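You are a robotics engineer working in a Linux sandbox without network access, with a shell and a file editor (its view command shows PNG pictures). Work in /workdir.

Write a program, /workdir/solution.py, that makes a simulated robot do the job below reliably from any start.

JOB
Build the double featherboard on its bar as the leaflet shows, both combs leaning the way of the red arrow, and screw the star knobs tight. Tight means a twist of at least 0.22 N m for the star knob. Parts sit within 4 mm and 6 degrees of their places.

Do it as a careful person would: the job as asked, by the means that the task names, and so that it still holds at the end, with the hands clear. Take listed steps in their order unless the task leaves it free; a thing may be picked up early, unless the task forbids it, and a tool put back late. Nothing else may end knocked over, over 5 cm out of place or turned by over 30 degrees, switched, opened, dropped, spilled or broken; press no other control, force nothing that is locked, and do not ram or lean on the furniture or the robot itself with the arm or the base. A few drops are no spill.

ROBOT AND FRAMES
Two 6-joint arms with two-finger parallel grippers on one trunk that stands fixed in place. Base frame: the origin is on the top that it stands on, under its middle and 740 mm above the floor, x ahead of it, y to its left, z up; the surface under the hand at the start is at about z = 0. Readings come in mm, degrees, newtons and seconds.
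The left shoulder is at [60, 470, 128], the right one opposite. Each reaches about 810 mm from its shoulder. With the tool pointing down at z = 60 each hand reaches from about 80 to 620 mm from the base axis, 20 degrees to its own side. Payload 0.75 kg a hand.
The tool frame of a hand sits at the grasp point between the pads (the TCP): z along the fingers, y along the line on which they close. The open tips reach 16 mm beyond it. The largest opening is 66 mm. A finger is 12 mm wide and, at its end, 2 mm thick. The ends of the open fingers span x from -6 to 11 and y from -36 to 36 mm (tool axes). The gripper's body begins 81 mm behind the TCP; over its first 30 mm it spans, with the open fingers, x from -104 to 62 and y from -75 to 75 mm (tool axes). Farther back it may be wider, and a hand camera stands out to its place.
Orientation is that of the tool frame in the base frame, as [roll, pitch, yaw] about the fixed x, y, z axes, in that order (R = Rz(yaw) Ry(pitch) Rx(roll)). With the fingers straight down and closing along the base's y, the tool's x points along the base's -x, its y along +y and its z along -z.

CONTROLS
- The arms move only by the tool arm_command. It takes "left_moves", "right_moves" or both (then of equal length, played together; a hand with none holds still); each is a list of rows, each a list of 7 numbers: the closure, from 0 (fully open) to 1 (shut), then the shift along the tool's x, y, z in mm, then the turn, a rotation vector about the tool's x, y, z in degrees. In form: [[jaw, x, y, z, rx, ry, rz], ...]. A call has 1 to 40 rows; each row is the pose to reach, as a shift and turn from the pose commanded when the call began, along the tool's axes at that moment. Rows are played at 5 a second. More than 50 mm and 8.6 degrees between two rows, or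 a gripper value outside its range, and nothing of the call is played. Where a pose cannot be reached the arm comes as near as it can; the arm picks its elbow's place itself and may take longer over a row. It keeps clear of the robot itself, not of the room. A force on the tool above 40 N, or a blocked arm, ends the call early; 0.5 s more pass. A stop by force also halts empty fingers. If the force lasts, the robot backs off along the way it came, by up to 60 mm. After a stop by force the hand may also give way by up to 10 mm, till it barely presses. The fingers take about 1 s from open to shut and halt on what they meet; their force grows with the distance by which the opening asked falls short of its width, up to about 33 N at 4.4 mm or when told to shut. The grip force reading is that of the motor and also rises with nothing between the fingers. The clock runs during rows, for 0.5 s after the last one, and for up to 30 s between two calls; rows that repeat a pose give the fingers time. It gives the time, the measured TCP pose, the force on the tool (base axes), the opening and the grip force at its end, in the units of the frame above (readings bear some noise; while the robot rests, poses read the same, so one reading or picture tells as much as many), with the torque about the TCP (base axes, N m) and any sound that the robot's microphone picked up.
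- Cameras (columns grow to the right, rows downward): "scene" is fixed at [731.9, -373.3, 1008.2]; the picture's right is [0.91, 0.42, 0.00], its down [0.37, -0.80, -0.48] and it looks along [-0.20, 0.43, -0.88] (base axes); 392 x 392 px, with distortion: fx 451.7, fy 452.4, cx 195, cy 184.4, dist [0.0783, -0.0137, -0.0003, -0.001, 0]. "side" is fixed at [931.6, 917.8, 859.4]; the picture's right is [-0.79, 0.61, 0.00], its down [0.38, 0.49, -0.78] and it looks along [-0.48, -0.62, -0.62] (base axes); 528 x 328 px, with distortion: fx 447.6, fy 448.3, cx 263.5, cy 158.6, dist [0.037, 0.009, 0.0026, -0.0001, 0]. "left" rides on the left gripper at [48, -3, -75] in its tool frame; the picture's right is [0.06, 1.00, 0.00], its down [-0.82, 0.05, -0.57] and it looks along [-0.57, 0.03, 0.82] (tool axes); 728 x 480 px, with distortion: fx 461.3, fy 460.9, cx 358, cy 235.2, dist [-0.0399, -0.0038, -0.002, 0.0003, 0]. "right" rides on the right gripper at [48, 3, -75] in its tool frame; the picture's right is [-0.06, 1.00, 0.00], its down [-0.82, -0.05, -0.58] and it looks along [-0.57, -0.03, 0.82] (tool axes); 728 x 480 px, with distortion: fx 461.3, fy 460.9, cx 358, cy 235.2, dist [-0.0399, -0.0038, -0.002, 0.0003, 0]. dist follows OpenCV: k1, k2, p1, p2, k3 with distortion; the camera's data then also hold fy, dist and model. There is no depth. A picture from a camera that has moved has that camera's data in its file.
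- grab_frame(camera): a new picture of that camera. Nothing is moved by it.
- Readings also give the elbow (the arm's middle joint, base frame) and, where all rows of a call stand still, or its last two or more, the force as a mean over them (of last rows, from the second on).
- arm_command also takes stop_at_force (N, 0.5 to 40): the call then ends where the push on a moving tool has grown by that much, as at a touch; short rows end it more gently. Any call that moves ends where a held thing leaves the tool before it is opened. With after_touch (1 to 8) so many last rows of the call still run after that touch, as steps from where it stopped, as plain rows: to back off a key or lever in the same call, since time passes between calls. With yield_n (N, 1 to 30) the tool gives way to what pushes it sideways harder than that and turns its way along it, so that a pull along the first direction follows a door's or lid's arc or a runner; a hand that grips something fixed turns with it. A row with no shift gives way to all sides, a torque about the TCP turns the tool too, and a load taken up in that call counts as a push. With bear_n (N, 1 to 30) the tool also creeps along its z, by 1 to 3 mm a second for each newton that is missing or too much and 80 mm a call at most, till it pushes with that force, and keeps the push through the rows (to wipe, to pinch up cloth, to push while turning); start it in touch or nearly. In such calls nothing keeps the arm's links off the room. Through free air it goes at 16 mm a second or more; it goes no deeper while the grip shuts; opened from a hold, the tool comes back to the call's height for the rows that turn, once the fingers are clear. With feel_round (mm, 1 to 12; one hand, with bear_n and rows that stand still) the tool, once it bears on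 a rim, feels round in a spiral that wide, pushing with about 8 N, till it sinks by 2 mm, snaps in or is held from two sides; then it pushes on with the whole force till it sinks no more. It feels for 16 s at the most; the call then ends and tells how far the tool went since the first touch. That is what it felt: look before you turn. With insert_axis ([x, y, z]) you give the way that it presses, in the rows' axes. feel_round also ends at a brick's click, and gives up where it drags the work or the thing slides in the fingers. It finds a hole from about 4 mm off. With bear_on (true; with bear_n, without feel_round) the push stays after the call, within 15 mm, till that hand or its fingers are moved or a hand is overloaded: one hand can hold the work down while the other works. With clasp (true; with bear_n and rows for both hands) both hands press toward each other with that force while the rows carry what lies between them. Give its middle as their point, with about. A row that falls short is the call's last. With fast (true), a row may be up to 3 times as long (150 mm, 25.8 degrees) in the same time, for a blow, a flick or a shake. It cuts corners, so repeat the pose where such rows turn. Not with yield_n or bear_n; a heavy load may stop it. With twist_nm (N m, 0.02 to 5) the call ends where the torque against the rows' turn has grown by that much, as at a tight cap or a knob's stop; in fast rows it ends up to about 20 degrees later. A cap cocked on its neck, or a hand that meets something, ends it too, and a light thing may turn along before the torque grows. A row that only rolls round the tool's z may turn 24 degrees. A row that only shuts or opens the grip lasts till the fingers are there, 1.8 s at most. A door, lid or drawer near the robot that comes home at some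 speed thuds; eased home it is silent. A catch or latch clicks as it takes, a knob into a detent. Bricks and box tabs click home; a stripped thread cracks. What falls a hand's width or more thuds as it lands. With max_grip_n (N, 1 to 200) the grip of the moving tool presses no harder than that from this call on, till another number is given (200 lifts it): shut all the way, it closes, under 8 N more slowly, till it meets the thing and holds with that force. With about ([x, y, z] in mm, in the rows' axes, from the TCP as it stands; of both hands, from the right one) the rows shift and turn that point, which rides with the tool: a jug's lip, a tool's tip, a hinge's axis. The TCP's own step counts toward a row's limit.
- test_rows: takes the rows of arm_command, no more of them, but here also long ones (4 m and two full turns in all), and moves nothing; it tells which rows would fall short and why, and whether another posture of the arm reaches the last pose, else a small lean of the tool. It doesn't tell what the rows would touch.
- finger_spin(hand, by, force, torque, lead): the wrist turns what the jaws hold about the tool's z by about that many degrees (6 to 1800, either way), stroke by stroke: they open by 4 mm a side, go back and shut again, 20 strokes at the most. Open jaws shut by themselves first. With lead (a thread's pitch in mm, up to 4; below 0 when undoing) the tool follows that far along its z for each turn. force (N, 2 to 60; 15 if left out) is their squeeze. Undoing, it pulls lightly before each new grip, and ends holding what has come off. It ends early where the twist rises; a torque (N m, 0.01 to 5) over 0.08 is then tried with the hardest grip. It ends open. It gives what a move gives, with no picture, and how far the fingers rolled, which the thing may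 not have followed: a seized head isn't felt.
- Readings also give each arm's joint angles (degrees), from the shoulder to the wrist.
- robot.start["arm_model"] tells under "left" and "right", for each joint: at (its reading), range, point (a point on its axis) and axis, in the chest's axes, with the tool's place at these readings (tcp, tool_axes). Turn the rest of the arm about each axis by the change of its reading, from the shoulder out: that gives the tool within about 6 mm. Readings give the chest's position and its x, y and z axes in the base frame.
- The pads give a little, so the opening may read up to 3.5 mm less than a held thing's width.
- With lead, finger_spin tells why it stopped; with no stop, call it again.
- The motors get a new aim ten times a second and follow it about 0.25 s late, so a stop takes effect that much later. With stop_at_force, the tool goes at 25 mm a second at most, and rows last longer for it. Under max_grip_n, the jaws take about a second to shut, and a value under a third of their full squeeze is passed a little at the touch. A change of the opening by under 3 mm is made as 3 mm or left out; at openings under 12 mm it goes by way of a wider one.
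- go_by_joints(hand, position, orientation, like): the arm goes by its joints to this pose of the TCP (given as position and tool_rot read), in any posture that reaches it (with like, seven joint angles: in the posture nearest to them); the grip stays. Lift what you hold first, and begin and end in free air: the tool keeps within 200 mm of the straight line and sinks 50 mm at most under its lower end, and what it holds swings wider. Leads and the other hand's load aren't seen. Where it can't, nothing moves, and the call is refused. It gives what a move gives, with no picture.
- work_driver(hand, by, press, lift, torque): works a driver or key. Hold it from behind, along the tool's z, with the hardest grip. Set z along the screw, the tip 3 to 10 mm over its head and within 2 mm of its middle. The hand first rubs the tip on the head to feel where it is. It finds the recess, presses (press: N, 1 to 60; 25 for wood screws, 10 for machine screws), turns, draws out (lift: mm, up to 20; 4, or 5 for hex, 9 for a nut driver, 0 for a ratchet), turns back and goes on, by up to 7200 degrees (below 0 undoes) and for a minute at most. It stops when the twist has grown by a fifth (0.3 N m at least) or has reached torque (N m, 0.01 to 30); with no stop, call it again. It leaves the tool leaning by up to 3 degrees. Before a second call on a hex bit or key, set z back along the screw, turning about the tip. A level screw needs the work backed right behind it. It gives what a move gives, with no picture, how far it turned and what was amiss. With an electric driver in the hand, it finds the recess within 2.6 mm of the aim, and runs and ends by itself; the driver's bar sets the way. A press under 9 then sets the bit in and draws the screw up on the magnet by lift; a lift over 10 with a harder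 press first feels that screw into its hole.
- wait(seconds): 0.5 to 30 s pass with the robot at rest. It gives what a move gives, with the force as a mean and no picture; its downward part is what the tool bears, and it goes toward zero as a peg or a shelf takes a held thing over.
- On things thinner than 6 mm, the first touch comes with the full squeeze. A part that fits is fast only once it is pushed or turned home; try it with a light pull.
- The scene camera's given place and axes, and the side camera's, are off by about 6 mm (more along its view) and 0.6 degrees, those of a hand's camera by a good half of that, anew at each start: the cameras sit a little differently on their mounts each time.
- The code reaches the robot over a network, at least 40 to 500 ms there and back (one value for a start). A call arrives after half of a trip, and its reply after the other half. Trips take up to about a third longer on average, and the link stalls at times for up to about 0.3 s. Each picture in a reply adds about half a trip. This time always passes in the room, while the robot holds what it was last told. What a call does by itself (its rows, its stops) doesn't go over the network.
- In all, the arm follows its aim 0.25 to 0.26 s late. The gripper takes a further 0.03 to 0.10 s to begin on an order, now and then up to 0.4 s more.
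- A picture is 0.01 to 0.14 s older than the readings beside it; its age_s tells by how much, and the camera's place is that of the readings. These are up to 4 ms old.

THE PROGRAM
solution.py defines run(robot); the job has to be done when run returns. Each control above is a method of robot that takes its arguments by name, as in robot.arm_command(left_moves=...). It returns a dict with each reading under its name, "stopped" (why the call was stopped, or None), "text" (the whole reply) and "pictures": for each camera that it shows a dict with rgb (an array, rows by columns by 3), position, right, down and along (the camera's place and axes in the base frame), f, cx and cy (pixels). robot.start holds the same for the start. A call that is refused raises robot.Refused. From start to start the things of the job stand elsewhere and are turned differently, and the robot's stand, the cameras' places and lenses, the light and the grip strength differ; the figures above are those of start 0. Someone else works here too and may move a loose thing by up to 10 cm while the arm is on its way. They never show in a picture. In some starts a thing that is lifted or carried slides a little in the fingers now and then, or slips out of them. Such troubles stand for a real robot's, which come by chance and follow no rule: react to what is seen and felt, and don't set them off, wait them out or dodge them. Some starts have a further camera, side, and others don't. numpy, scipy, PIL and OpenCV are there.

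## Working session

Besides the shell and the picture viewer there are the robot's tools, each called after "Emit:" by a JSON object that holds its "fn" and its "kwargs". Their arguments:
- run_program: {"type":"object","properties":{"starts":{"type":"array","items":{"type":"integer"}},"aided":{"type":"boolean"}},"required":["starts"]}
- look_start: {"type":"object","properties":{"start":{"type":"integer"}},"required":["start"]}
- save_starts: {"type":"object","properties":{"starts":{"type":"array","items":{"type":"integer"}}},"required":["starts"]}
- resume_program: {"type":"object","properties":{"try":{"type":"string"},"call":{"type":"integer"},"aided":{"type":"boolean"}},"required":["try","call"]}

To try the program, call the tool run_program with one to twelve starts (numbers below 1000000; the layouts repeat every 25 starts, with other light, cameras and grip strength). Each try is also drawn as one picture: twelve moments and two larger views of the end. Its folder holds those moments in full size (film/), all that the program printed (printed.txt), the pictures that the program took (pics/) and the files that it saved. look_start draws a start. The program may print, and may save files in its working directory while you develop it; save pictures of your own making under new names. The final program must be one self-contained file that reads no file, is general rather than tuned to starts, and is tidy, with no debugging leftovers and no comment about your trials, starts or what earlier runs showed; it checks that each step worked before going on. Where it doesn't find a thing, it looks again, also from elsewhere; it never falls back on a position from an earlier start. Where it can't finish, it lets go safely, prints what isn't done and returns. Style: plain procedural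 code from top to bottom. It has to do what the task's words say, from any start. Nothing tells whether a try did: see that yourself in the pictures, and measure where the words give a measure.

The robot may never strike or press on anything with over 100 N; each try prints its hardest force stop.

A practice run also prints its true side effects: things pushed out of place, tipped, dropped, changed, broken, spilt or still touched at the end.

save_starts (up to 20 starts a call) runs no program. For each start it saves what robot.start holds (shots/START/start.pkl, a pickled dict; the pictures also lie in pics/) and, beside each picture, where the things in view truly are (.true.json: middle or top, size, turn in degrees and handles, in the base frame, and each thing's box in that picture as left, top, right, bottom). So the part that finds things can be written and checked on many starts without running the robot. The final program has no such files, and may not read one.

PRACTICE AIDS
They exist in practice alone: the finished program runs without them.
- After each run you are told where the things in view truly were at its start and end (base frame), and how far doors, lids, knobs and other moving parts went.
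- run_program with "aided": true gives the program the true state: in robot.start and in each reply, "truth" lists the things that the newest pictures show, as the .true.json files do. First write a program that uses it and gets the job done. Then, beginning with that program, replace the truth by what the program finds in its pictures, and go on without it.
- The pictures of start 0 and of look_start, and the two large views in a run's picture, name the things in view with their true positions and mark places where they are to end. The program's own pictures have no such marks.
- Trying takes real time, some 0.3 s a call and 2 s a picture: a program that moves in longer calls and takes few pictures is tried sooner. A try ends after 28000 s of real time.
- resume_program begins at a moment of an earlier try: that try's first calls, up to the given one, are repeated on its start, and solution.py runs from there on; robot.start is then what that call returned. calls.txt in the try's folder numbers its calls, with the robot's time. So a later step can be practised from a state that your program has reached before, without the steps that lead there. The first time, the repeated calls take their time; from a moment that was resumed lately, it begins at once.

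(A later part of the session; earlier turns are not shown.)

```bash
cd /workdir; cat src/e_map.py src/g_look.py
```

```text
# ---------------------------------------------------------------- the map
# The things' places and the arms' errors are estimated together from all sightings.

THINGS = []     # what is on the table now
MARKS = []      # each place at which a thing has rested
VIEWS = []      # each hand picture's joint angles and sightings
DOUBT = {}      # covariance of the two arms' errors and of the marks
ERROR_SIGMA = np.array([1, 0.5, 0.5, 2.5, 2, 2.5, 4, 4, 4, 0.3, 0.3, 0.3, 2.5, 2, 3, 0.25, 0.25, 0.25])
MAT_TOP, PEG_TOP = 9, 19
PIXEL = {"mat": 5, "leaflet": 6, "bar": 2, "comb": 2, "knob": 1.5, "spacer": 1.25, "washer": 1.25}
YAWS = {"mat": (180, 6), "leaflet": (360, 10), "bar": (360, 4), "comb": (360, 6), "knob": (72, 12),
        "spacer": (1, 1), "washer": (1, 1)}
STOCK = {"mat": 1, "leaflet": 1, "bar": 1, "comb": 2, "spacer": 2, "washer": 2, "knob": 2}
LIKELY = 0.2


def put(thing, T, sigma, shared=0):
    """Note that a thing now rests at T, to within sigma and a shift shared with other such notes."""
    thing["pose"], thing["mark"] = T, len(MARKS)
    MARKS.append({"pose": T, "prior": T, "sigma": np.array(sigma, float),
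                  "shared": np.r_[T[:2, :3].T * shared, np.zeros((3, 2))]})
    DOUBT["all"] = block_diag(DOUBT["all"], np.diag(np.square(sigma)))


def add(kind, T, sigma, shared=0):
    THINGS.append({"kind": kind})
    put(THINGS[-1], T, sigma, shared)
    return THINGS[-1]


def forget(thing):
    THINGS[:] = [other for other in THINGS if other is not thing]


def of_kind(kind):
    return [thing for thing in THINGS if thing["kind"] == kind]


def loose(kind):
    return [thing for thing in of_kind(kind) if "place" not in thing]


def others(thing):
    return [other for other in THINGS if other is not thing and other["kind"] != "mat"]


def mat_points(step=20):
    x, y = np.meshgrid(np.arange(-420, 421, step), np.arange(-160, 161, step))
    return apply(of_kind("mat")[0]["pose"], np.c_[x.ravel(), y.ravel(), np.zeros(x.size)])


def eye_pose(hand, q, error):
    return true_pose(hand, q, error) @ frame(error[12:15]) @ ARM[hand]["mount"] @ frame(turn=error[15:])


def carried_over(T):
    """Matrix that takes a small shift and turn into the axes of the frame T."""
    R, (x, y, z) = T[:3, :3].T, np.radians(T[:3, 3])
    return np.block([[R, R @ [[0, z, -y], [-z, 0, x], [y, -x, 0]]], [0 * R, R]])


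def sighting_slopes(view, mark):
    """Which unknowns a sighting depends on, and how."""
    T = inverse(view["eye"]) @ MARKS[mark]["pose"]
    columns = np.r_[18 * HANDS.index(view["hand"]) + np.arange(18), 36 + 6 * mark + np.arange(6)]
    return T, columns, np.c_[-carried_over(T) @ view["slopes"], np.eye(6)]


def solve(rounds=2):
    for _ in range(rounds):
        sigma = np.concatenate([ERROR_SIGMA] * 2 + [mark["sigma"] for mark in MARKS])
        off = np.concatenate([ARM[hand]["error"] for hand in HANDS]
                             + [gap_between(mark["prior"], mark["pose"]) for mark in MARKS])
        shared = np.vstack([np.zeros((36, 2))] + [mark["shared"] for mark in MARKS])
        H = np.linalg.inv(np.diag(sigma ** 2) + shared @ shared.T)
        pull = -H @ off
        for view in VIEWS:
            view["eye"] = eye_pose(view["hand"], view["q"], ARM[view["hand"]]["error"])
            for seen in view["seen"]:
                T, columns, J = sighting_slopes(view, seen["mark"])
                miss = seen["root"] @ gap_between(seen["pose"], T) - seen["aim"]
                weight = 1 / (1 + miss @ miss / 20) if seen["settled"] else 1
                J, seen["settled"] = seen["root"] @ J, True
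                H[np.ix_(columns, columns)] += weight * J.T @ J
                pull[columns] -= weight * J.T @ miss
        DOUBT["all"] = np.linalg.inv(H)
        step = DOUBT["all"] @ pull
        for k, hand in enumerate(HANDS):
            ARM[hand]["error"] = ARM[hand]["error"] + step[18 * k:18 * k + 18]
        for mark, change in zip(MARKS, step[36:].reshape(-1, 6)):
            mark["pose"] = moved_by(mark["pose"], change)
    for thing in THINGS:
        thing["pose"] = MARKS[thing["mark"]]["pose"]


def expected_doubt(pic, thing):
    """Covariance of a thing's pose as this picture should show it."""
    _, columns, J = sighting_slopes(pic["view"], thing["mark"])
    return J @ DOUBT["all"][np.ix_(columns, columns)] @ J.T


def as_sighting(pic, fit):
    """A fit as a weighted measurement, with the errors that all its edge points share."""
    far = np.linalg.norm(fit["pose"][:3, 3] - pic["eye"][:3, 3])
    ray = apply(inverse(fit["pose"]), pic["eye"][:3, 3])
    shared = block_diag(np.eye(3) * (0.15 + far / 2000) ** 2 + np.outer(ray, ray) * 0.004 ** 2, np.eye(3) * 0.25 ** 2)
    A = fit["A"] + np.eye(6) * 1e-4
    root = np.linalg.cholesky(np.linalg.inv(np.linalg.inv(A) + shared)).T
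    return {"pose": inverse(pic["eye"]) @ fit["pose"], "root": root, "aim": root @ np.linalg.solve(A, fit["b"]),
            "settled": False}


def surprise(pic, thing, seen):
    """Squared Mahalanobis distance of a sighting from what the map expects."""
    miss = seen["root"] @ gap_between(seen["pose"], inverse(pic["eye"]) @ thing["pose"]) - seen["aim"]
    return miss @ np.linalg.solve(np.eye(6) + seen["root"] @ expected_doubt(pic, thing) @ seen["root"].T, miss)


def by_colour(pic, thing, sigma, heights, wide):
    """Where a thing's colours show, near its place on the map or within a wider reach; None if nowhere."""
    kind, (period, step) = thing["kind"], YAWS[thing["kind"]]
    count = (period / 2 if wide or kind == "knob" else min(period / 2, 3 * sigma[5])) // (step / 2)
    angles, reach = np.arange(-count, count + 1) * step / 2, wide or 5 + 3 * sigma[:2].max()
    score, T = seek(pic, kind, turned(thing["pose"], angles if period > 1 else [0]), reach, PIXEL[kind], heights, 0.35)
    if kind == "bar" and seek(pic, kind, turned(T, [180]), 4, PIXEL[kind], heights, 0.35)[0] > 1.3 * score:
        T = turned(T, [180])[0]
    if reach > 25:
        score, T = seek(pic, kind, turned(T, np.arange(-3, 4) * step / 3), 15, PIXEL[kind], heights, 0.35)
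    return T if score > LIKELY else None


def sight(pic, thing, wide=0):
    """Measure a thing in a hand picture and enter it in the map; tells whether it was seen."""
    kind, heights = thing["kind"], cover(pic, others(thing))
    sigma = np.sqrt(np.diag(expected_doubt(pic, thing)))
    known = not wide and sigma[:2].max() < 2 and (sigma[5] < 5 or YAWS[kind][0] == 1)
    needed = (0.35 if kind in ("bar", "comb") else 0.7) * (0.6 if known else 1)
    if not wide and clear_edges(pic, kind, thing["pose"], heights)[3] < needed:
        return False
    leeway = np.r_[3, 3, np.hypot(sigma[2:5], 0.5), 4]
    fit = fit_edges(pic, kind, thing["pose"], leeway, heights) if known else None
    if not fit or fit["share"] < 0.7:
        T = by_colour(pic, thing, sigma, heights, wide)
        fits = [fit, None if T is None else fit_edges(pic, kind, T, leeway, heights)]
        fit = max(fits, key=lambda f: f["hits"] if f else 0)
    if not fit or fit["share"] < 0.55:
        return False
    seen = as_sighting(pic, fit)
    if surprise(pic, thing, seen) > 30:
        if fit["share"] < 0.7:
            return False
        shift = fit["pose"][:3, 3] - thing["pose"][:3, 3]
        turn = bearing(fit["pose"][:3, 0]) - bearing(thing["pose"][:3, 0])
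        put(thing, shifted(turned(thing["pose"], [turn])[0], shift * [1, 1, 0]), [20, 20, 0.3, 0.1, 0.1, 20])
    pic["view"]["seen"].append(dict(seen, mark=thing["mark"]))
    thing["view"] = pic["view"]
    if sigma[:2].max() > 2 or wide:
        solve()
        place_eye(pic)
    return True


def shows(pic, thing):
    return thing.get("view") is pic["view"]


def place_eye(pic):
    view, arm = pic["view"], ARM[pic["view"]["hand"]]
    tool, load = true_pose(view["hand"], view["q"]), arm["load"]
    pic["eye"] = view["eye"] = eye_pose(view["hand"], view["q"], arm["error"])
    pic["fingers"] = [apply(tool, finger(side, pic["width"], pic["margin"])) for side in (-1, 1)]
    pic["fingers"] += [apply(tool @ load["pose"], solid) for _, solid in SOLIDS[load["kind"]]] if load else []


def hand_picture(hand, shot):
    arm = ARM[hand]
    q = joints_for(hand, camera_pose(shot) @ inverse(arm["mount"]))
    eye = eye_pose(hand, q, arm["error"])
    slopes = np.stack([gap_between(eye, eye_pose(hand, q, arm["error"] + d)) for d in np.eye(18) * 0.01], 1) / 0.01
    first = 18 * HANDS.index(hand) + 12
    pic = dict(shot, view={"hand": hand, "q": q, "slopes": slopes, "seen": []}, width=arm["width"],
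               margin=0.7 + 1.5 * np.sqrt(np.diag(DOUBT["all"])[first:first + 3].max()),
               smooth=cv2.GaussianBlur(shot["rgb"].astype(np.float32), (0, 0), 0.7))
    VIEWS.append(pic["view"])
    place_eye(pic)
    tell_colours(pic, mat_points(), others(None))
    return pic


def bar_pose():
    """The bar's frame: that of its holder, and the play between the two."""
    bar = of_kind("bar")[0]
    return bar["pose"] @ frame(bar.get("play", (0, 0, 0)))


def sight_tip(pic):
    """Measure the bar's play from the tip of the stud that is next to the fingers."""
    bar, fingers = of_kind("bar")[0], where(pic["view"]["hand"])[:3, 3]
    tip = min([frame((x, 0, STUD_TOP)) for x in (-STUD, STUD)], key=lambda S: np.linalg.norm((bar["pose"] @ S)[:3, 3] - fingers))
    if np.linalg.norm((bar["pose"] @ tip)[:3, 3] - fingers) < 70:
        starts = [bar_pose() @ tip @ frame((x, y, 0)) for x, y in grid(np.arange(-4.5, 5, 1.5), np.arange(-4.5, 5, 1.5))]
        fit = best_fit(pic, "tip", starts, [2, 2, 0.5, 0.01, 0.01, 0.01], cover(pic, others(bar)), (4, 3, 2))
        if fit["share"] > 0.7 and fit["hits"] > 22:
            bar["play"] = gap_between(bar["pose"] @ tip, fit["pose"])[:3] * [1, 1, 0]


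def sight_all(pic):
    """Sight whatever the picture shows well enough, the large things first."""
    for kind in ("comb", "bar", "knob", "spacer", "washer"):
        for thing in sorted(of_kind(kind), key=lambda t: np.linalg.norm(t["pose"][:3, 3] - pic["eye"][:3, 3])):
            near = np.linalg.norm(thing["pose"][:3, 3] - pic["eye"][:3, 3]) < 450
            if near and (kind in ("comb", "bar") or expected_doubt(pic, thing)[:2, :2].trace() < 20 ** 2):
                sight(pic, thing)
    solve()
    place_eye(pic)


def search(pic, kind, centre, reach):
    """The best match of a kind near a place, among what the known things leave free."""
    (period, step), heights = YAWS[kind], cover(pic, others(None))
    score, T = seek(pic, kind, turned(frame(centre), np.arange(0, period, step)), reach, PIXEL[kind] * 1.6, heights)
    for fine in (0.5, 0.2):
        poses = turned(T, np.arange(-2, 3) * step * fine if period > 1 else [0])
        score, T = seek(pic, kind, poses, PIXEL[kind] * 10, PIXEL[kind], heights)
    return score, T


def add_from(pic, kind, height):
    """Add to the map the best match of a kind, if there is a likely one."""
    if kind in ("mat", "leaflet"):
        score, T = search(pic, kind, (500 if kind == "mat" else 200, 0, height), 200)
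    else:
        area = mat_points()[:, :2]
        score, T = search(pic, kind, (*area.mean(0), height), np.ptp(area, axis=0) / 2 + 15)
    if score < 0.75 * LIKELY:
        return None
    return add(kind, T, [5, 5, 0.3, 0.1, 0.1, 20 if kind == "knob" else 3], 15)


def take_stock(shot):
    """Add to the map what is missing there and shows in a picture of a fixed camera."""
    pic = dict(shot, eye=camera_pose(shot), fingers=[])
    x, y = np.meshgrid(np.arange(300, 700, 20), np.arange(-400, 401, 20))
    tell_colours(pic, mat_points() if THINGS else np.c_[x.ravel(), y.ravel(), np.full(x.size, MAT_TOP)], [])
    for mat in of_kind("mat"):
        seen = seek(pic, "mat", [mat["pose"]], 60, PIXEL["mat"], cover(pic, []))[1]
        pic["eye"] = shifted(pic["eye"], (mat["pose"] - seen)[:3, 3])
    for kind, count in STOCK.items():
        for _ in range(count - len(of_kind(kind)) if kind == "mat" or THINGS else 0):
            on_peg = kind == "washer" and len(of_kind("peg") + loose("washer")) < 2
            add_from(pic, kind, 0 if kind == "leaflet" else PEG_TOP if on_peg else MAT_TOP)
    solve()


# ---------------------------------------------------------------- getting about and looking

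LIFTS = sorted([(a, b) for a in (0, 5, 10, 18, 30) for b in (0, 5, 10, 18, 30)], key=sum)
# Views that show each arm's errors: the thing, the distance, and the hand's turn, lean and roll.
SURVEY = [("comb", 380, 0, 0, 0), ("comb", 240, 0, 0, 70), ("comb", 240, 0, 0, -70), ("spacer", 220, 35, 25, 0),
          ("washer", 220, -35, 25, 0), ("knob", 230, 0, 0, 0), ("bar", 340, 0, 0, 0), ("bar", 260, -35, 25, 0),
          ("bar", 260, 35, 25, 0), ("bar", 260, 0, 10, 60), ("bar", 260, 0, 10, -60)]


def travel(robot, hand, q):
    """Swing to joint angles q, lifting the arm on the way as far as the things below it need."""
    if np.abs(q - ARM[hand]["goal"]).max() < 0.5:
        return
    arm, walls, ways = ARM[hand], obstacles(others(None)), []
    for first, last in LIFTS:
        stops = [arm["goal"], arm["goal"] - np.eye(6)[1] * first, q - np.eye(6)[1] * last, q]
        legs = [joint_line(a, b) for a, b in zip(stops, stops[1:])]
        way = np.array([arm["goal"]] + sum(legs, []))
        gaps = np.array([room(hand, p, max(arm["width"], 66 * (1 - arm["jaw"])), walls, arm["load"]) for p in way])
        gone = 1.5 * np.r_[0, np.abs(np.diff(way, axis=0))[:, :3].sum(1).cumsum()][:, None]
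        wanted = np.minimum(25, np.minimum(gaps[0] + gone, gaps[-1] + gone[-1] - gone))
        ways.append(((wanted - gaps).max(), legs))
        if ways[-1][0] < 2:
            break
    for leg in min(ways, key=lambda way: way[0])[1]:
        follow(robot, hand, leg)


def parked(hand):
    side = 1 if hand == "left" else -1
    return joints_for(hand, leaning((280, 560 * side, 280), 20 * side, 0))


def park(robot, hand):
    travel(robot, hand, parked(hand))


def go(robot, hand, T, opening):
    park(robot, HANDS[1 - HANDS.index(hand)])
    ARM[hand]["jaw"] = 1 - opening / 66
    travel(robot, hand, joints_for_true(hand, T))


def look(robot, hand):
    stay(robot, hand)
    pic = hand_picture(hand, robot.grab_frame(camera=hand)["pictures"][hand])
    sight_all(pic)
    return pic


def look_at(robot, hand, p, far, turn=0, lean=0, roll=0):
    """Take a hand picture of a point, leaning further as the reach needs; None if it is out of reach."""
    walls, heading = obstacles(others(None)), bearing(p - ARM[hand]["shoulder"]) + turn
    for more in range(0, 50, 5):
        T = leaning(p, heading, lean + more, roll) @ frame((0.36 * far - 48, 0, 75 - 0.933 * far))
        if cost_of(hand, [T], 66, walls, 30) < 4.5:
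            go(robot, hand, T, 66)
            return look(robot, hand)
    return None


def nearest_first(p):
    return sorted(HANDS, key=lambda hand: np.linalg.norm(p - ARM[hand]["shoulder"]))


def visit(robot, thing):
    """Look at a thing from one side after another, and round about, until it is seen."""
    p = thing["pose"][:3, 3]
    near, far = nearest_first(p)
    for hand, *view in ((near, 260), (near, 300, 30, 15), (far, 260), (near, 300, -30, 15)):
        pic = look_at(robot, hand, p, *view)
        if pic and (shows(pic, thing) or "place" not in thing and sight(pic, thing, 120)):
            return True
    return False


def look_from_afar(robot, camera):
    for hand in HANDS:
        park(robot, hand)
    if camera in robot.start["pictures"]:
        take_stock(robot.grab_frame(camera=camera)["pictures"][camera])


def sweep(robot, kind):
    """Search the whole mat with the hand cameras for one more part of a kind."""
    for turn in (0, 30):
        for x in (-280, -90, 90, 280):
            p = apply(of_kind("mat")[0]["pose"], (x, 0, 0))
            pic = look_at(robot, nearest_first(p)[0], p, 360, turn)
            for height in [MAT_TOP] + [PEG_TOP] * (kind == "washer") if pic else []:
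                thing = add_from(pic, kind, height)
                if thing and sight(pic, thing):
                    return
                forget(thing)


def find(robot, kind):
    """See to it that the map holds every part of a kind, each one seen by a hand camera."""
    for source in ("scene", "side", "hands", "hands", None):
        for thing in of_kind(kind):
            if "view" not in thing and not visit(robot, thing):
                forget(thing)
        if len(of_kind(kind)) == STOCK[kind]:
            return
        if source == "hands":
            sweep(robot, kind)
        elif source:
            look_from_afar(robot, source)
    raise RuntimeError(f"a {kind} is not to be found")


def survey(robot):
    """Find the things, and learn from pictures of them where the hands truly are."""
    for camera in ("scene", "side", "scene"):
        if len(THINGS) < sum(STOCK.values()):
            look_from_afar(robot, camera)
    if not all(of_kind(kind) for kind in ("mat", "leaflet", "bar")):
        raise RuntimeError("the mat, the leaflet or the bar is not to be found")
    for hand in HANDS:
        for kind, *view in SURVEY:
            places = [thing["pose"][:3, 3] + 10 * UP for thing in of_kind(kind) or of_kind("bar")]
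            look_at(robot, hand, min(places, key=lambda p: np.linalg.norm(p - ARM[hand]["shoulder"])), *view)
    for kind in ("bar", "comb", "spacer", "washer", "knob"):
        find(robot, kind)
```

```bash
cd /workdir; cat src/f_plan.py src/z_dev.py; cat tools/old.py tools/inhand.py tools/state.py
```

```text
# ---------------------------------------------------------------- planning

# Height of the grip over a part's foot, its depth in the fingers, the opening, and the width read when held.
GRIP = {"comb": (12, 9, 66, 57.0), "spacer": (12, 9, 42, 26.8), "washer": (1.5, 9, 38, 22.6), "knob": (16, 5, 52, 35.5)}
ANY_SPIN = range(0, 360, 15)
SPINS = {"comb": [0], "spacer": ANY_SPIN, "washer": ANY_SPIN, "knob": range(0, 360, 72)}
BACK_OFF, HOVER, PINCH = 52, 30, 3
HOPELESS = 1000


def wire(*boxes, step=14):
    return np.vstack([along(b, step)[:, :3] for b in boxes] + list(boxes))


HAND_BODY = wire(box(-19, 19, -75, 75, -75), box(-19, 19, -75, 75, -100), box(40, 62, -14, 14, -73),
                 box(40, 62, -14, 14, -93), box(-105, -62, -23, 23, -95), box(-122, -80, -23, 23, -140))
FINGER = wire(*[box(-x, x, 0, y, z) for z, x, y in ((16, 5.5, 2), (8, 8, 5), (-2, 12, 10), (-14, 16, 15),
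                                                    (-29, 21, 21), (-45, 27, 30), (-60, 19, 45))], step=9)
FACETS = np.vstack([circle(np.cos(a), np.sin(a), n=12) @ rot((0, 0, 15)) for a in np.radians([0, 30, 60])] + [UP])


def obstacles(things):
    """Planes that enclose each of these things; the bar's pieces count singly."""
    walls = []
    for thing in things:
        pieces, normals = [solid for _, solid in SOLIDS[thing["kind"]]], FACETS @ thing["pose"][:3, :3].T
        for piece in pieces if thing["kind"] == "bar" else [np.vstack(pieces)]:
            walls.append(np.c_[normals, -(apply(thing["pose"], piece) @ normals.T).max(0)])
    return np.float32(walls).transpose(1, 0, 2).reshape(-1, 4)


def distances(points, walls):
    over = walls[:, :3] @ np.float32(points).T + walls[:, 3:]
    return over.reshape(len(FACETS), -1, len(points)).max(0).min(0)


def outline(kind):
    """Points all over a part's outside."""
    if kind == "comb":
        return wire(box(-70, 70, -29, 29, 0), box(-70, 70, -10, 10, 0), box(-70, 70, -29, 29, 18), step=10)
    radius, height = {"spacer": (14, 18), "washer": (12, 3), "knob": (20, 22)}[kind]
    return np.vstack([circle(radius, 0, n=12), circle(radius, height, n=12), [[0, 0, 0]]])


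def room(hand, q, opening, walls, load=None):
    """How much room is left round the fingers and their load, and round the rest of the arm."""
    arm = ARM[hand]
    q = q + arm["error"][:6]
    elbow, wrist, T = links(hand, q)
    upper = rot((0, 0, q[0])) @ rot((0, q[1], 0))[:, 2] * arm["lengths"][0]
    share, tips = np.linspace(0, 1, 17)[:, None], FINGER + [0, opening / 2, 0]
    tips = [tips, tips * [1, -1, 1]] + ([apply(load["pose"], outline(load["kind"]))] if load else [])
    pieces = [(apply(T, np.vstack(tips)), 0), (apply(T, HAND_BODY), 3), (arm["shoulder"] + upper * share, 28),
              (elbow + (wrist - elbow) * share, 48), (apply(T, np.outer([-170, -145, -120], UP)), 42)]
    points = apply(foot_shift(hand, arm["error"]), np.vstack([p for p, _ in pieces]))
    gaps = np.minimum(distances(points, walls), points[:, 2] - MAT_TOP)
    gaps = [part.min() - r for part, (_, r) in zip(np.split(gaps, np.cumsum([len(p) for p, _ in pieces])), pieces)]
    return gaps[0], min(gaps[1:])


def posture_cost(hand, q):
    span = np.linalg.norm(links(hand, q)[1] - ARM[hand]["shoulder"])
    if not (250 < span < 602 and abs(q[0]) < 100 and q[1] < 69.6 and abs(q[3]) < 80 and 8 < q[4] < 120 and abs(q[5]) < 165):
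        return np.inf
    return (2 * ramp(span, 560, 594) + 4 * ramp(span, 594, 602) + abs(q[3]) / 60 + abs(q[5]) / 120
            + ramp(q[4], 25, 8) + ramp(q[4], 95, 120))


def cost_of(hand, poses, opening, walls, gap=2):
    """How awkward these tool poses are; infinite if one is out of reach or too near something."""
    qs = [joints_for_true(hand, T) for T in poses]
    cost, tight = max(posture_cost(hand, q) for q in qs), 0
    for q in qs if cost < np.inf else []:
        at_tips, spare = room(hand, q, opening, walls)
        if at_tips < gap or spare < 0:
            return np.inf
        tight = max(tight, ramp(at_tips, gap + 8, gap) + 4 * ramp(spare, 30, 0) ** 2)
    return cost + tight


def lies_flat(kind, P):
    """Whether this is a washer with no peg under it, which only the very tips of the fingers can pinch."""
    return kind == "washer" and abs(P[2, 3] - PEG_TOP) > 2.5


def grip_pose(kind, lean, side=1, flat=False):
    """The tool's pose in a part's frame; side -1 comes from the opposite direction."""
    if flat:
        return leaning((np.interp(lean, (0, 20, 55), (-5.5, -1.5, 1)), 0, PINCH), 0, lean) @ frame((-5.5, 0, -16))
    stretch = ramp(lean, 45, 56) * (kind == "knob")
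    height, depth = GRIP[kind][0] + 1.5 * stretch, GRIP[kind][1] + 6 * stretch
    point = {"comb": (-15 * side, 0, height), "knob": (0, 1.4, height)}.get(kind, (0, 0, height))
    return leaning(point, 90 - 90 * side, lean) @ frame((0, 0, -depth))


def grips(kind):
    """Every (hand, lean, side) that could hold a part, with its cost."""
    return {(hand, lean, side): abs(lean - 25) / 15 for hand in HANDS for lean in (*range(0, 51, 5), 53, 56, 58, 60)
            for side in ((1, -1) if kind in ("comb", "knob") else (1,))}


def backed(T, by=BACK_OFF):
    return T @ frame((0, 0, -by))


def on_mat(T):
    return [T, backed(T, 25), backed(T), raised(T, 25)]


def on_studs(seat):
    lift = of_kind("bar")[0]["pose"][2, 3] + STUD_TOP + HOVER - seat[2, 3]
    return lambda T: [T, backed(T, 25), backed(T), raised(T, lift)]


def options_at(kind, P, spins, walls, way, keys):
    """For those of the grips that work on a part at P: the cost, and the part's pose after the best spin."""
    found = {}
    for hand, lean, side in keys:
        G, out = grip_pose(kind, lean, side, way is on_mat and lies_flat(kind, P)), P[:3, 3] - ARM[hand]["shoulder"]
        poses = [A for A in turned(P, spins) if side * A[:3, 0] @ out > -0.3 * np.linalg.norm(out) or lean < 20]
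        ranked = sorted([(posture_cost(hand, joints_for_true(hand, A @ G)), k) for k, A in enumerate(poses)])
        best = np.inf, P
        for lowest, k in ranked:
            if lowest + 1 < best[0]:
                cost = cost_of(hand, way(poses[k] @ G), GRIP[kind][2], walls)
                if cost < best[0] and cost_of(hand, [poses[k] @ G], GRIP[kind][3], walls, 0) < np.inf:
                    best = cost, poses[k]
        if best[0] < np.inf:
            found[hand, lean, side] = best
    return found


def free_spots(kind, near, walls):
    """Poses on the mat at which a part would lie well clear of the rest, the nearest first."""
    mat, points = of_kind("mat")[0]["pose"], outline(kind)
    for p in sorted(mat_points(40), key=lambda p: np.linalg.norm(p - near)):
        for yaw in range(0, 360, 30) if kind == "comb" else (0,):
            P = frame(p, (0, 0, yaw))
            inside = (np.abs(apply(inverse(mat) @ P, points)[:, :2]) < [410, 150]).all()
            if inside and distances(apply(P, points), walls).min() > 25:
                yield P


def stopover(kind, takes, gives, near, walls):
    """A spot on the mat to which one grip can bring a part and from which another takes it on."""
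    base, free, plans = grips(kind), [0] if kind == "comb" else ANY_SPIN, []
    firsts, lasts = [[key for hand in HANDS for side in (1, -1) for key in
                      sorted([k for k in o if k[::2] == (hand, side)], key=lambda k: base[k] + o[k][0])[:3]]
                     for o in (takes, gives)]
    for P in free_spots(kind, near, walls):
        for key, (cost, to) in options_at(kind, P, free, walls, on_mat, firsts).items():
            for last, (more, _) in options_at(kind, to, SPINS[kind], walls, on_mat, lasts).items():
                plans.append((4 + 0.5 * (takes[key][0] + cost) + base[last] + more + gives[last][0], key, to))
        if len(plans) > 60:
            break
    return plans


def plan_move(kind, things, places):
    """Which of the parts to take to which of the places, with which grip, and whether by way of the mat."""
    base, free, bar = grips(kind), [0] if kind == "comb" else ANY_SPIN, bar_pose()
    takes = [options_at(kind, t["pose"], SPINS[kind], obstacles(others(t)), on_mat, base) for t in things]
    if kind == "knob" and not any(takes):
        takes = [options_at(kind, t["pose"], range(0, 360, 9), obstacles(others(t)), on_mat, base) for t in things]
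    walls = obstacles([other for other in others(None) if all(other is not t for t in things)])
    gives = [options_at(kind, bar @ S, free, walls, on_studs(bar @ S), base) for S in places]
    pairs = {(i, j): min([(base[key] + take[key][0] + give[key][0], key, give[key][1]) for key in take if key in give]
                         + [(HOPELESS, (), None)]) for i, take in enumerate(takes) for j, give in enumerate(gives)}
    # The more awkward knob goes first, since a knob on its stud leaves the hands less room.
    first = 0.99 if kind == "knob" and all(takes) else 1.01
    i, j = min(pairs, key=lambda a: first * pairs[a][0]
               + min([pairs[b][0] for b in pairs if a[0] != b[0] and a[1] != b[1]], default=0))
    (cost, key, to), thing, place = pairs[i, j], things[i], places[j]
    if cost > 11 and takes[i] and gives[j]:
        near = 0.7 * thing["pose"][:3, 3] + 0.3 * to_bar(place)[:3, 3]
        for plan in stopover(kind, takes[i], gives[j], near, obstacles(others(thing))):
            if plan[0] < cost:
                (cost, key, to), place = plan, None
    if cost == HOPELESS:
        raise RuntimeError(f"no grip brings a {kind} to its place")
    return {"thing": thing, "hand": key[0], "grip": grip_pose(kind, *key[1:], lies_flat(kind, thing["pose"])),
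            "place": place, "cost": cost, "spin": inverse(thing["pose"]) @ takes[i][key][1], "to": inverse(bar) @ to}


def to_bar(S):
    """A pose given in the bar's frame, in the base frame."""
    return bar_pose() @ S


def knob_grip(foot, heading, lean, side):
    """Tool pose on a knob whose lobe stands to the left of the heading (side 1) or to its right."""
    return frame(foot, (0, 0, heading + 90 - 90 * side)) @ grip_pose("knob", lean, side)


def plan_strokes(knob):
    """The hand, lean, last heading and length of the strokes that best turn a knob on its stud."""
    walls, plans, foot = obstacles(others(knob)), [], knob["pose"][:3, 3]
    for hand in HANDS:
        headings = bearing(foot - ARM[hand]["shoulder"]) + np.arange(-108, 109, 12)
        for lean in range(10, 51, 5):
            poses = [knob_grip(foot, heading, lean, 1) for heading in headings]
            costs = [cost_of(hand, [raised(T, -4), backed(T)], GRIP["knob"][2], walls, 0) for T in poses]
            plans += [(abs(lean - 22) / 15 + max(costs[k:k + n + 1]) + 2.5 * (n == 3), hand, lean, headings[k], 12 * n)
                      for n in (3, 6) for k in range(len(headings) - n)]
    if min(plans)[0] == np.inf:
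        raise RuntimeError("no hand can turn a knob")
    return min(plans)[1:]


# ================================================================ development wrapper (not part of the final file)
import pickle, time, traceback
np.set_printoptions(precision=2, suppress=True, linewidth=220)
LOG, TAPE, NOW, REC = [], [], {"t": 0, "truth": []}, []
def say(*a):
    LOG.append("%6.1f #%d " % (NOW["t"], len(TAPE)) + " ".join(str(np.round(x, 2)) if isinstance(x, (float, np.floating)) else str(x) for x in a))
class Tap:
    def __init__(s, r): s.r, s.start, s.Refused = r, r.start, r.Refused
    def __getattr__(s, name):
        def call(**k):
            try: out = getattr(s.r, name)(**k)
            except s.Refused as e:
                say("REFUSED", name, e); TAPE.append((name, k, e)); raise
            keep = dict(out)
            keep["pictures"] = {c: dict(p, rgb=cv2.imencode(".png", p["rgb"])[1]) for c, p in out.get("pictures", {}).items()}
            TAPE.append((name, k, keep)); NOW["t"] = out.get("time_s", NOW["t"])
            if "truth" in out: NOW["truth"] = out["truth"]
            if out.get("stopped"): say("STOPPED", out["stopped"])
            txt = out.get("text", "")
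            for line in txt.splitlines():
                if any(w in line.lower() for w in ("sound", "heard", "short", "thud", "click")): say("TEXT", line[:200])
            return out
        return call
def hook(name, before=None, after=None):
    f = globals()[name]
    def g(*a, **k):
        if before: before(*a, **k)
        r = f(*a, **k)
        if after: after(r, *a, **k)
        return r
    globals()[name] = g
def rec(s):
    if REC: REC[-1].append(s)
def F(h): return np.array(ARM[h]["reply"][h + "_wrist_force"]).round(1)
def sight_done(r, pic, t, *a):
    if len(REC[-1]) == 1: REC.pop()
    elif not r: REC[-1].append("X")
def flush(tag):
    say(tag, " | ".join(" ".join(r) for r in REC)); REC.clear()
def truth_gap(kind, P):
    names = {"comb": "featherboard"}
    ts = [t for t in NOW["truth"] if t["name"].endswith(names.get(kind, kind))]
    if not ts: return ""
    t = min(ts, key=lambda t: np.linalg.norm(np.array(t["centre"]) - P[:3, 3]))
    return "truth %s yaw %s tilt %s z %s" % (t["centre"], t["yaw"], t["tilt"], t["foot_top_z"])
hook("sight", lambda pic, t, *a: REC.append([t["kind"][:2] + ("*" if "place" in t else "")]), sight_done)
hook("by_colour", after=lambda r, *a: rec("c-" if r is None else "c+"))
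hook("fit_edges", after=lambda r, *a: rec("f%.2f" % (r["share"] if r else -1)))
hook("surprise", after=lambda r, *a: rec("u%d" % r))
hook("sight_all", lambda pic: REC.clear(), lambda r, pic: flush("   look %s" % pic["view"]["hand"][0]))
hook("add_from", after=lambda r, pic, kind, h: say("  add_from", kind, None if r is None else (r["pose"][:3, 3].round(), round(bearing(r["pose"][:3, 0])))))
hook("plan_move", after=lambda p, kind, *a: say("PLAN", kind, p["hand"], "lean", round(np.degrees(np.arccos(-p["grip"][2, 2]))), "cost", p["cost"], "at", p["thing"]["pose"][:3, 3], "to", p["to"][:3, 3], "stop" * (p["place"] is None)))
hook("plan_strokes", after=lambda p, k: say("STROKES", p))
hook("close_in", after=lambda r, robot, h, T: say("  close_in miss", (where(h) - T)[:3, 3], "offset", r, F(h)))
hook("set_jaw", after=lambda r, robot, h, o, *a: o == 0 and say("  shut", ARM[h]["width"], ARM[h]["reply"][h + "_grasp_force"], F(h)))
def load_before(robot, h): NOW["load"] = ARM[h]["load"]["pose"]
def look_after(r, robot, h): REC.clear(); REC.append(["load"])
hook("look", after=look_after)
def load_after(r, robot, h):
    shares = REC[-1][1:]; REC.clear()
    say("  load", gap_between(NOW["load"], ARM[h]["load"]["pose"]), shares[:2], len(shares), max(shares), "w", ARM[h]["width"], "in bar", in_bar(load_pose(h))[:3, 3], "tilt", rotvec(load_pose(h)[:3, :3] @ rot((0, 0, -bearing(load_pose(h)[:3, 0]))))[:2], truth_gap(ARM[h]["load"]["kind"], load_pose(h)))
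hook("check_load", load_before, load_after)
def studs_before(robot, h, S): NOW["S"], NOW["trace"] = S, []
def follow_after(r, robot, h, qs):
    if NOW.get("S") is not None: NOW["trace"].append((in_bar(load_pose(h))[:3, 3] - [*NOW["S"][:2, 3], STUD_TOP]).round(1))
def studs_after(r, robot, h, S):
    say("  studs", r, *NOW["trace"][5:], F(h)); NOW["S"] = None
hook("follow", after=follow_after)
hook("find_studs", studs_before, studs_after)
def tip_after(r, pic):
    say("  tip", of_kind("bar")[0].get("play"), len(REC[-1]) if REC else "", max(REC[-1]) if REC else ""); REC.clear()
hook("sight_tip", lambda pic: REC.append([""]), tip_after)
hook("slide_on", after=lambda r, robot, h, S: say("  down", (in_bar(load_pose(h)) - S)[:3, 3], F(h)))
hook("sits", after=lambda r, robot, *a: say("FITTED" if r else "NOTFITTED", THINGS[-1]["kind"], in_bar(THINGS[-1]["pose"])[:3, 3], bearing(in_bar(THINGS[-1]["pose"])[:3, 0]), truth_gap(THINGS[-1]["kind"], THINGS[-1]["pose"])))
def twist_after(r, h, foot):
    if NOW.get("tw") != len(TAPE): NOW.setdefault("M", []).append(round(r, 2))
    NOW["tw"] = len(TAPE)
hook("twist", after=twist_after)
def stroke_after(r, robot, h, foot, grip, a, b, idle):
    say("  stroke z", in_bar(frame(foot))[2, 3], round(a - b), "idle", np.median(idle), "M", *NOW.pop("M"), "w", ARM[h]["width"], "off", (where(h) - grip(b))[:3, 3], F(h), r)
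hook("stroke", after=stroke_after)
hook("screw_tight", after=lambda r, robot, k: say("TIGHT", in_bar(k["pose"])[:3, 3], truth_gap("knob", k["pose"])))
hook("visit", lambda robot, t: say("  visit", t["kind"], t["pose"][:3, 3]), lambda r, robot, t: say("  visited", r, t["pose"][:3, 3], truth_gap(t["kind"], t["pose"]), REC))
hook("sweep", lambda robot, k: say("  sweep", k))
hook("survey", after=lambda r, robot: [say("ERR", h, ARM[h]["error"], "\n     sd", np.sqrt(np.diag(DOUBT["all"]))[18 * k:18 * k + 18]) for k, h in enumerate(HANDS)] + [say("  map", t["kind"], t["pose"][:3, 3], bearing(t["pose"][:3, 0]), truth_gap(t["kind"], t["pose"])) for t in THINGS])
_print = print
def print(*a, **k):
    say("PRINT", *a); _print(*a, **k)
_run = run
def run(robot):
    t0 = time.process_time()
    try: _run(Tap(robot))
    except Exception: say(traceback.format_exc()); _print(traceback.format_exc()[-600:])
    say("END cpu", time.process_time() - t0)
    open("log.txt", "w").write("\n".join(LOG) + "\n")
    if not globals().get("REPLAY"): pickle.dump((dict(robot.start), TAPE), open("tape.pkl", "wb"))
# exec after setting RUN: loads the run's own program with the replay helpers; keeps only the pictures in KEEP (and the last)
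import sys,glob,pickle,os
REPLAY=True
exec(compile(open(glob.glob(f'/workdir/runs/{RUN}*')[0]+'/solution.py').read(),'solution.py','exec'))
_src=open('/workdir/tools/replay.py').read()
KEEP=globals().get('KEEP',())
exec(_src[_src.index('sys.path.insert'):_src.index("if 'replay.py'")].replace('PICS.__setitem__(len(TAPE),r)','([PICS.pop(k) for k in list(PICS) if k not in KEEP],PICS.__setitem__(len(TAPE),r))'))
_p=_print; _print=lambda *a,**k:0
import sys
ims=[]
for arg in sys.argv[1:]:
    RUN,stops=arg.split(':'); stops=[int(a) for a in stops.split(',')]
    g=dict(RUN=RUN,stops=stops,ims=ims); exec(open('/workdir/tools/old.py').read(),g)
    exec('''
def after(r,robot,h):
    if len(TAPE) in stops:
        pic=PICS[len(TAPE)]; load=ARM[h]['load']; T=true_pose(h,pic['view']['q'])@load['pose']
        heights = cover(dict(pic, fingers=pic["fingers"][:2]), of_kind("bar"))
        s=.68 if load['kind']=='comb' else 2; im=cv2.resize(pic['rgb'][:,:,::-1],None,fx=s,fy=s,interpolation=cv2.INTER_CUBIC)
        for x,y in clear_edges(pic,load['kind'],T,heights)[1]: cv2.circle(im,(int((x+.5)*s),int((y+.5)*s)),1,(0,255,0),-1)
        im=im[:326,:495] if s<1 else im[150:476,470:965]
        im=np.ascontiguousarray(im); cv2.putText(im,RUN[9:]+' '+str(len(TAPE)),(3,20),0,.6,(255,0,255),2); ims.append(im); _p(len(TAPE),load['pose'][:3,3])
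hook('check_load',after=after)
replay(RUN,max(stops)+1)''',g)
g['mont'](ims,3,'/workdir/view/m.png')
# state.py RUN N [python expression to run instead of the remaining steps]: dev build that goes on from call N of a run
import sys,glob,pickle,base64,zlib,os
RUN,N=sys.argv[1],int(sys.argv[2]); BODY=open(sys.argv[3]).read() if len(sys.argv)>3 else ''
d=glob.glob(f'/workdir/runs/{RUN}*')[0]; cache=f'/tmp/state_{RUN}_{N}.pkl'
if not os.path.exists(cache):
    REPLAY=True
    exec(open(d+'/solution.py').read())
    src=open('/workdir/tools/replay.py').read(); exec(src[src.index('class End'):src.index('PICS={}')])
    STEP=[0]
    hook('do_step',lambda robot,*s: STEP.__setitem__(0,STEPS.index(tuple(s))))
    f=Fake(RUN,N)
    try: _run(Tap(f))
    except End: pass
    assert f.k==N,f.k
    for h in HANDS: ARM[h]['reply']={k:v for k,v in ARM[h]['reply'].items() if k not in('pictures','truth')}; ARM[h].setdefault('engaged',False)
    pickle.dump((ARM,THINGS,MARKS,VIEWS,DOUBT,STEP[0],list(f.start['pictures'])),open(cache,'wb'))
blob=base64.b85encode(zlib.compress(open(cache,'rb').read()))
os.system('/workdir/tools/mk.sh')
open('/workdir/solution.py','a').write(f'''
import base64, zlib
def _resumed(robot):
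    a, t, m, v, d, step, cams = pickle.loads(zlib.decompress(base64.b85decode({blob!r})))
    ARM.update(a); THINGS[:] = t; MARKS[:] = m; VIEWS[:] = v; DOUBT.update(d); robot.start = dict(robot.start, pictures=dict.fromkeys(cams))
    try: go_on(robot, step)
    except (RuntimeError, robot.Refused) as e: print("Not done:", e)
def go_on(robot, step):
    for s in STEPS[step:]: do_step(robot, *s)
_run = _resumed
'''+BODY)
```

```bash
cd /workdir; ls runs | tail -14; grep -n "PLAN washer" runs/031*/log.txt runs/029*/log.txt | sed 's/runs.//; s/.log.txt//' | awk '{print $1,$3,$6,$7,$8,$9,$10,$12,$13,$14,$15,$16,$17,$18,$19,$20}' | head -70
```

```text
029_start5
030_start2
031_start10
031_start11
031_start12
031_start13
031_start14
031_start15
031_start16
031_start4
031_start6
031_start7
031_start8
031_start9
031_start10:117: #253 left lean 25 cost 2.06 [584. 305.77 19.06] to [45. 0. 73.]  
031_start10:137: #300 right lean 30 cost 3.1 [ 581.73 -215.15 19.2 ] to [-45. 0. 73.]
031_start11:116: #256 left lean 20 cost 2.32 [577.4 305.16 19.07] to [45. 0. 73.]  
031_start11:140: #319 right lean 25 cost 3.55 [ 577.95 -215.82 19.15] to [-45. 0. 73.] 
031_start12:144: #347 left lean 25 cost 2.11 [538.83 358.55 19.25] to [45. 0. 73.]  
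031_start12:164: #392 right lean 53 cost 9.17 [ 541.47 -162.29 18.93] to [-45. 0. 73.] 
031_start12:208:1194.7 PLAN lean 53 cost 9.17 at 669.01 -231.8 8.98] to [-45. -0. 73.]  
031_start12:228:1361.3 PLAN lean 53 cost 9.16 at 669.53 -231.51 8.98] to [-45. 0. 73.]  
031_start12:253:1552.3 PLAN lean 53 cost 9.16 at 669.07 -231.5 9. ] to [-45. 0. 73.] 
031_start12:273:1723.3 PLAN lean 53 cost 9.16 at 670.54 -230.96 8.97] to [-45. -0. 73.]  
031_start12:293:1892.9 PLAN lean 53 cost 9.17 at 669.52 -230.89 8.99] to [-45. 0. 73.]  
031_start12:313:2061.6 PLAN lean 53 cost 9.16 at 672.19 -230.81 8.97] to [-45. 0. 73.]  
031_start12:333:2230.6 PLAN lean 53 cost 9.16 at 671.22 -230.58 8.98] to [-45. -0. 73.]  
031_start12:353:2399.4 PLAN lean 53 cost 9.17 at 669.97 -230.94 8.98] to [-45. 0. 73.]  
031_start12:370:2535.9 PLAN lean 53 cost 9.08 at 670.01 -234.09 8.98] to [-45. 0. 73.]  
031_start12:390:2682.5 PLAN lean 53 cost 9.17 at 670.8 -230.15 8.98] to [-45. 0. 73.]  
031_start12:410:2852.4 PLAN lean 53 cost 9.16 at 672.08 -230.43 8.98] to [-45. -0. 73.]  
031_start12:430:3022.6 PLAN lean 53 cost 9.17 at 670.7 -230.66 8.98] to [-45. 0. 73.]  
031_start12:450:3192.8 PLAN lean 53 cost 9.16 at 670.86 -230.79 9. ] to [-45. 0. 73.] 
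031_start12:470:3362.0 PLAN lean 53 cost 9.16 at 671.1 -230.89 9. ] to [-45. 0. 73.] 
031_start12:490:3532.5 PLAN lean 53 cost 9.16 at 671.2 -230.35 8.98] to [-45. -0. 73.]  
031_start12:510:3701.8 PLAN lean 53 cost 9.16 at 671.67 -231.12 8.99] to [-45. 0. 73.]  
031_start12:530:3870.9 PLAN lean 53 cost 9.16 at 672.51 -230.15 8.97] to [-45. 0. 73.]  
031_start12:550:4040.2 PLAN lean 53 cost 9.16 at 671.48 -230.43 8.98] to [-45. -0. 73.]  
031_start12:570:4209.7 PLAN lean 53 cost 9.16 at 672.27 -230.42 8.97] to [-45. 0. 73.]  
031_start12:590:4379.3 PLAN lean 53 cost 9.16 at 672.55 -230.83 8.99] to [-45. -0. 73.]  
031_start12:610:4548.7 PLAN lean 53 cost 9.16 at 671.1 -230.38 9. ] to [-45. 0. 73.] 
031_start12:631:4781.5 PLAN lean 53 cost 9.16 at 672.69 -230.29 8.98] to [-45. -0. 73.]  
031_start13:126: #290 left lean 20 cost 2.37 [524.34 358.22 19.14] to [45. -0. 73.]  
031_start13:143: #333 right lean 30 cost 3.69 [ 526.9 -162.98 19.09] to [-45. -0. 73.] 
031_start14:125: #285 left lean 20 cost 2.32 [580.93 305.85 19.24] to [45. -0. 73.]  
031_start14:142: #329 right lean 30 cost 3.32 [ 580.78 -215.69 19.09] to [-45. 0. 73.] 
031_start15:125: #266 right lean 20 cost 2.33 [ 571.74 -316.23 19.05] to [-45. 0. 73.] 
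031_start15:142: #312 left lean 25 cost 3.9 [571.64 204.15 19.05] to [45. 0. 73.]  
031_start16:124: #281 left lean 20 cost 2.26 [540.82 359.18 19.09] to [45. 0. 73.]  
031_start16:144: #330 right lean 50 cost 7.35 [ 542.5 -162.44 18.91] to [-45. 0. 73.] 
031_start16:216:1056.3 PLAN lean 53 cost 9.02 at 669.03 -231.66 8.99] to [-45. 0. 73.]  
031_start16:236:1215.4 PLAN lean 53 cost 9.02 at 671.23 -232.43 8.99] to [-45. -0. 73.]  
031_start16:256:1375.1 PLAN lean 53 cost 9.07 at 668.97 -232.27 8.99] to [-45. 0. 73.]  
031_start16:276:1534.7 PLAN lean 53 cost 9.07 at 669.83 -232.03 8.99] to [-45. 0. 73.]  
031_start16:296:1693.8 PLAN lean 53 cost 9.07 at 669.1 -231.53 8.99] to [-45. 0. 73.]  
031_start16:316:1853.4 PLAN lean 53 cost 9.06 at 670.08 -231.84 8.99] to [-45. 0. 73.]  
031_start16:336:2012.9 PLAN lean 53 cost 9.06 at 670.84 -232.6 8.98] to [-45. 0. 73.]  
031_start16:356:2172.5 PLAN lean 53 cost 9.19 at 669.89 -232.21 8.98] to [-45. -0. 73.]  
031_start16:376:2332.1 PLAN lean 53 cost 9.19 at 669.06 -231.94 9.01] to [-45. 0. 73.]  
031_start16:396:2492.6 PLAN lean 53 cost 9.19 at 669.47 -231.99 8.98] to [-45. 0. 73.]  
031_start16:416:2653.0 PLAN lean 53 cost 9.28 at 669.45 -231.96 8.98] to [-45. 0. 73.]  
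031_start16:436:2813.9 PLAN lean 53 cost 9.28 at 668.72 -232.05 8.99] to [-45. 0. 73.]  
031_start16:456:2974.7 PLAN lean 53 cost 9.28 at 668.5 -232.32 9. ] to [-45. -0. 73.] 
031_start16:476:3135.8 PLAN lean 56 cost 10.8 at 668.92 -232.28 8.99] to [-45. 0. 73.]  
031_start16:496:3300.2 PLAN lean 56 cost 10.9 at 670.94 -231.54 8.99] to [-45. 0. 73.]  
031_start16:516:3464.0 PLAN lean 56 cost 10.8 at 668.66 -232.13 8.99] to [-45. -0. 73.]  
031_start16:536:3628.9 PLAN lean 56 cost 10.81 at 669.17 -231.92 9. ] to [-45. 0. 73.] 
031_start16:556:3793.4 PLAN lean 56 cost 10.85 at 670.28 -232.18 8.98] to [-45. -0. 73.]  
031_start16:576:3958.0 PLAN lean 56 cost 10.8 at 668.68 -232.15 9. ] to [-45. 0. 73.] 
031_start16:596:4123.0 PLAN lean 56 cost 10.81 at 668.16 -232.1 9. ] to [-45. -0. 73.] 
031_start16:616:4287.7 PLAN lean 56 cost 10.8 at 668.55 -232.2 9. ] to [-45. 0. 73.] 
031_start16:636:4452.7 PLAN lean 56 cost 10.83 at 669.7 -232.12 8.99] to [-45. 0. 73.]  
031_start4:120: #255 left lean 25 cost 2.15 [534.94 350.54 18.96] to [45. 0. 73.]  
031_start4:140: #301 right lean 25 cost 5.48 [ 529.5 -170.64 19.05] to [-45. -0. 73.] 
031_start6:144: #313 right lean 25 cost 2.13 [ 532.07 -260.78 19.11] to [-45. 0. 73.] 
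031_start6:165: #371 left lean 25 cost 2.14 [526.92 259.95 18.99] to [45. -0. 73.]  
031_start7:150: #341 left lean 25 cost 2.07 [577.17 306.53 18.95] to [45. -0. 73.]  
031_start7:170: #387 right lean 30 cost 3.04 [ 578.43 -214.36 18.82] to [-45. 0. 73.] 
031_start8:142: #335 left lean 25 cost 2.18 [579.16 303.73 19.14] to [45. 0. 73.]  
031_start8:166: #396 right lean 25 cost 3.91 [ 579.24 -217.2 19. ] to [-45. 0. 73.]
031_start9:139: #310 left lean 25 cost 2.07 [576.37 308.12 18.97] to [45. -0. 73.]  
031_start9:159: #355 right lean 56 cost 10.81 [ 577.26 -212.62 19.08] to [-45. -0. 73.] 
029_start10:105: #244 left lean 25 cost 2.07 [585.58 305.68 19.11] to [45. 0. 73.]  
029_start10:122: #287 right lean 30 cost 3.1 [ 583.26 -214.83 19.05] to [-45. 0. 73.] 
```

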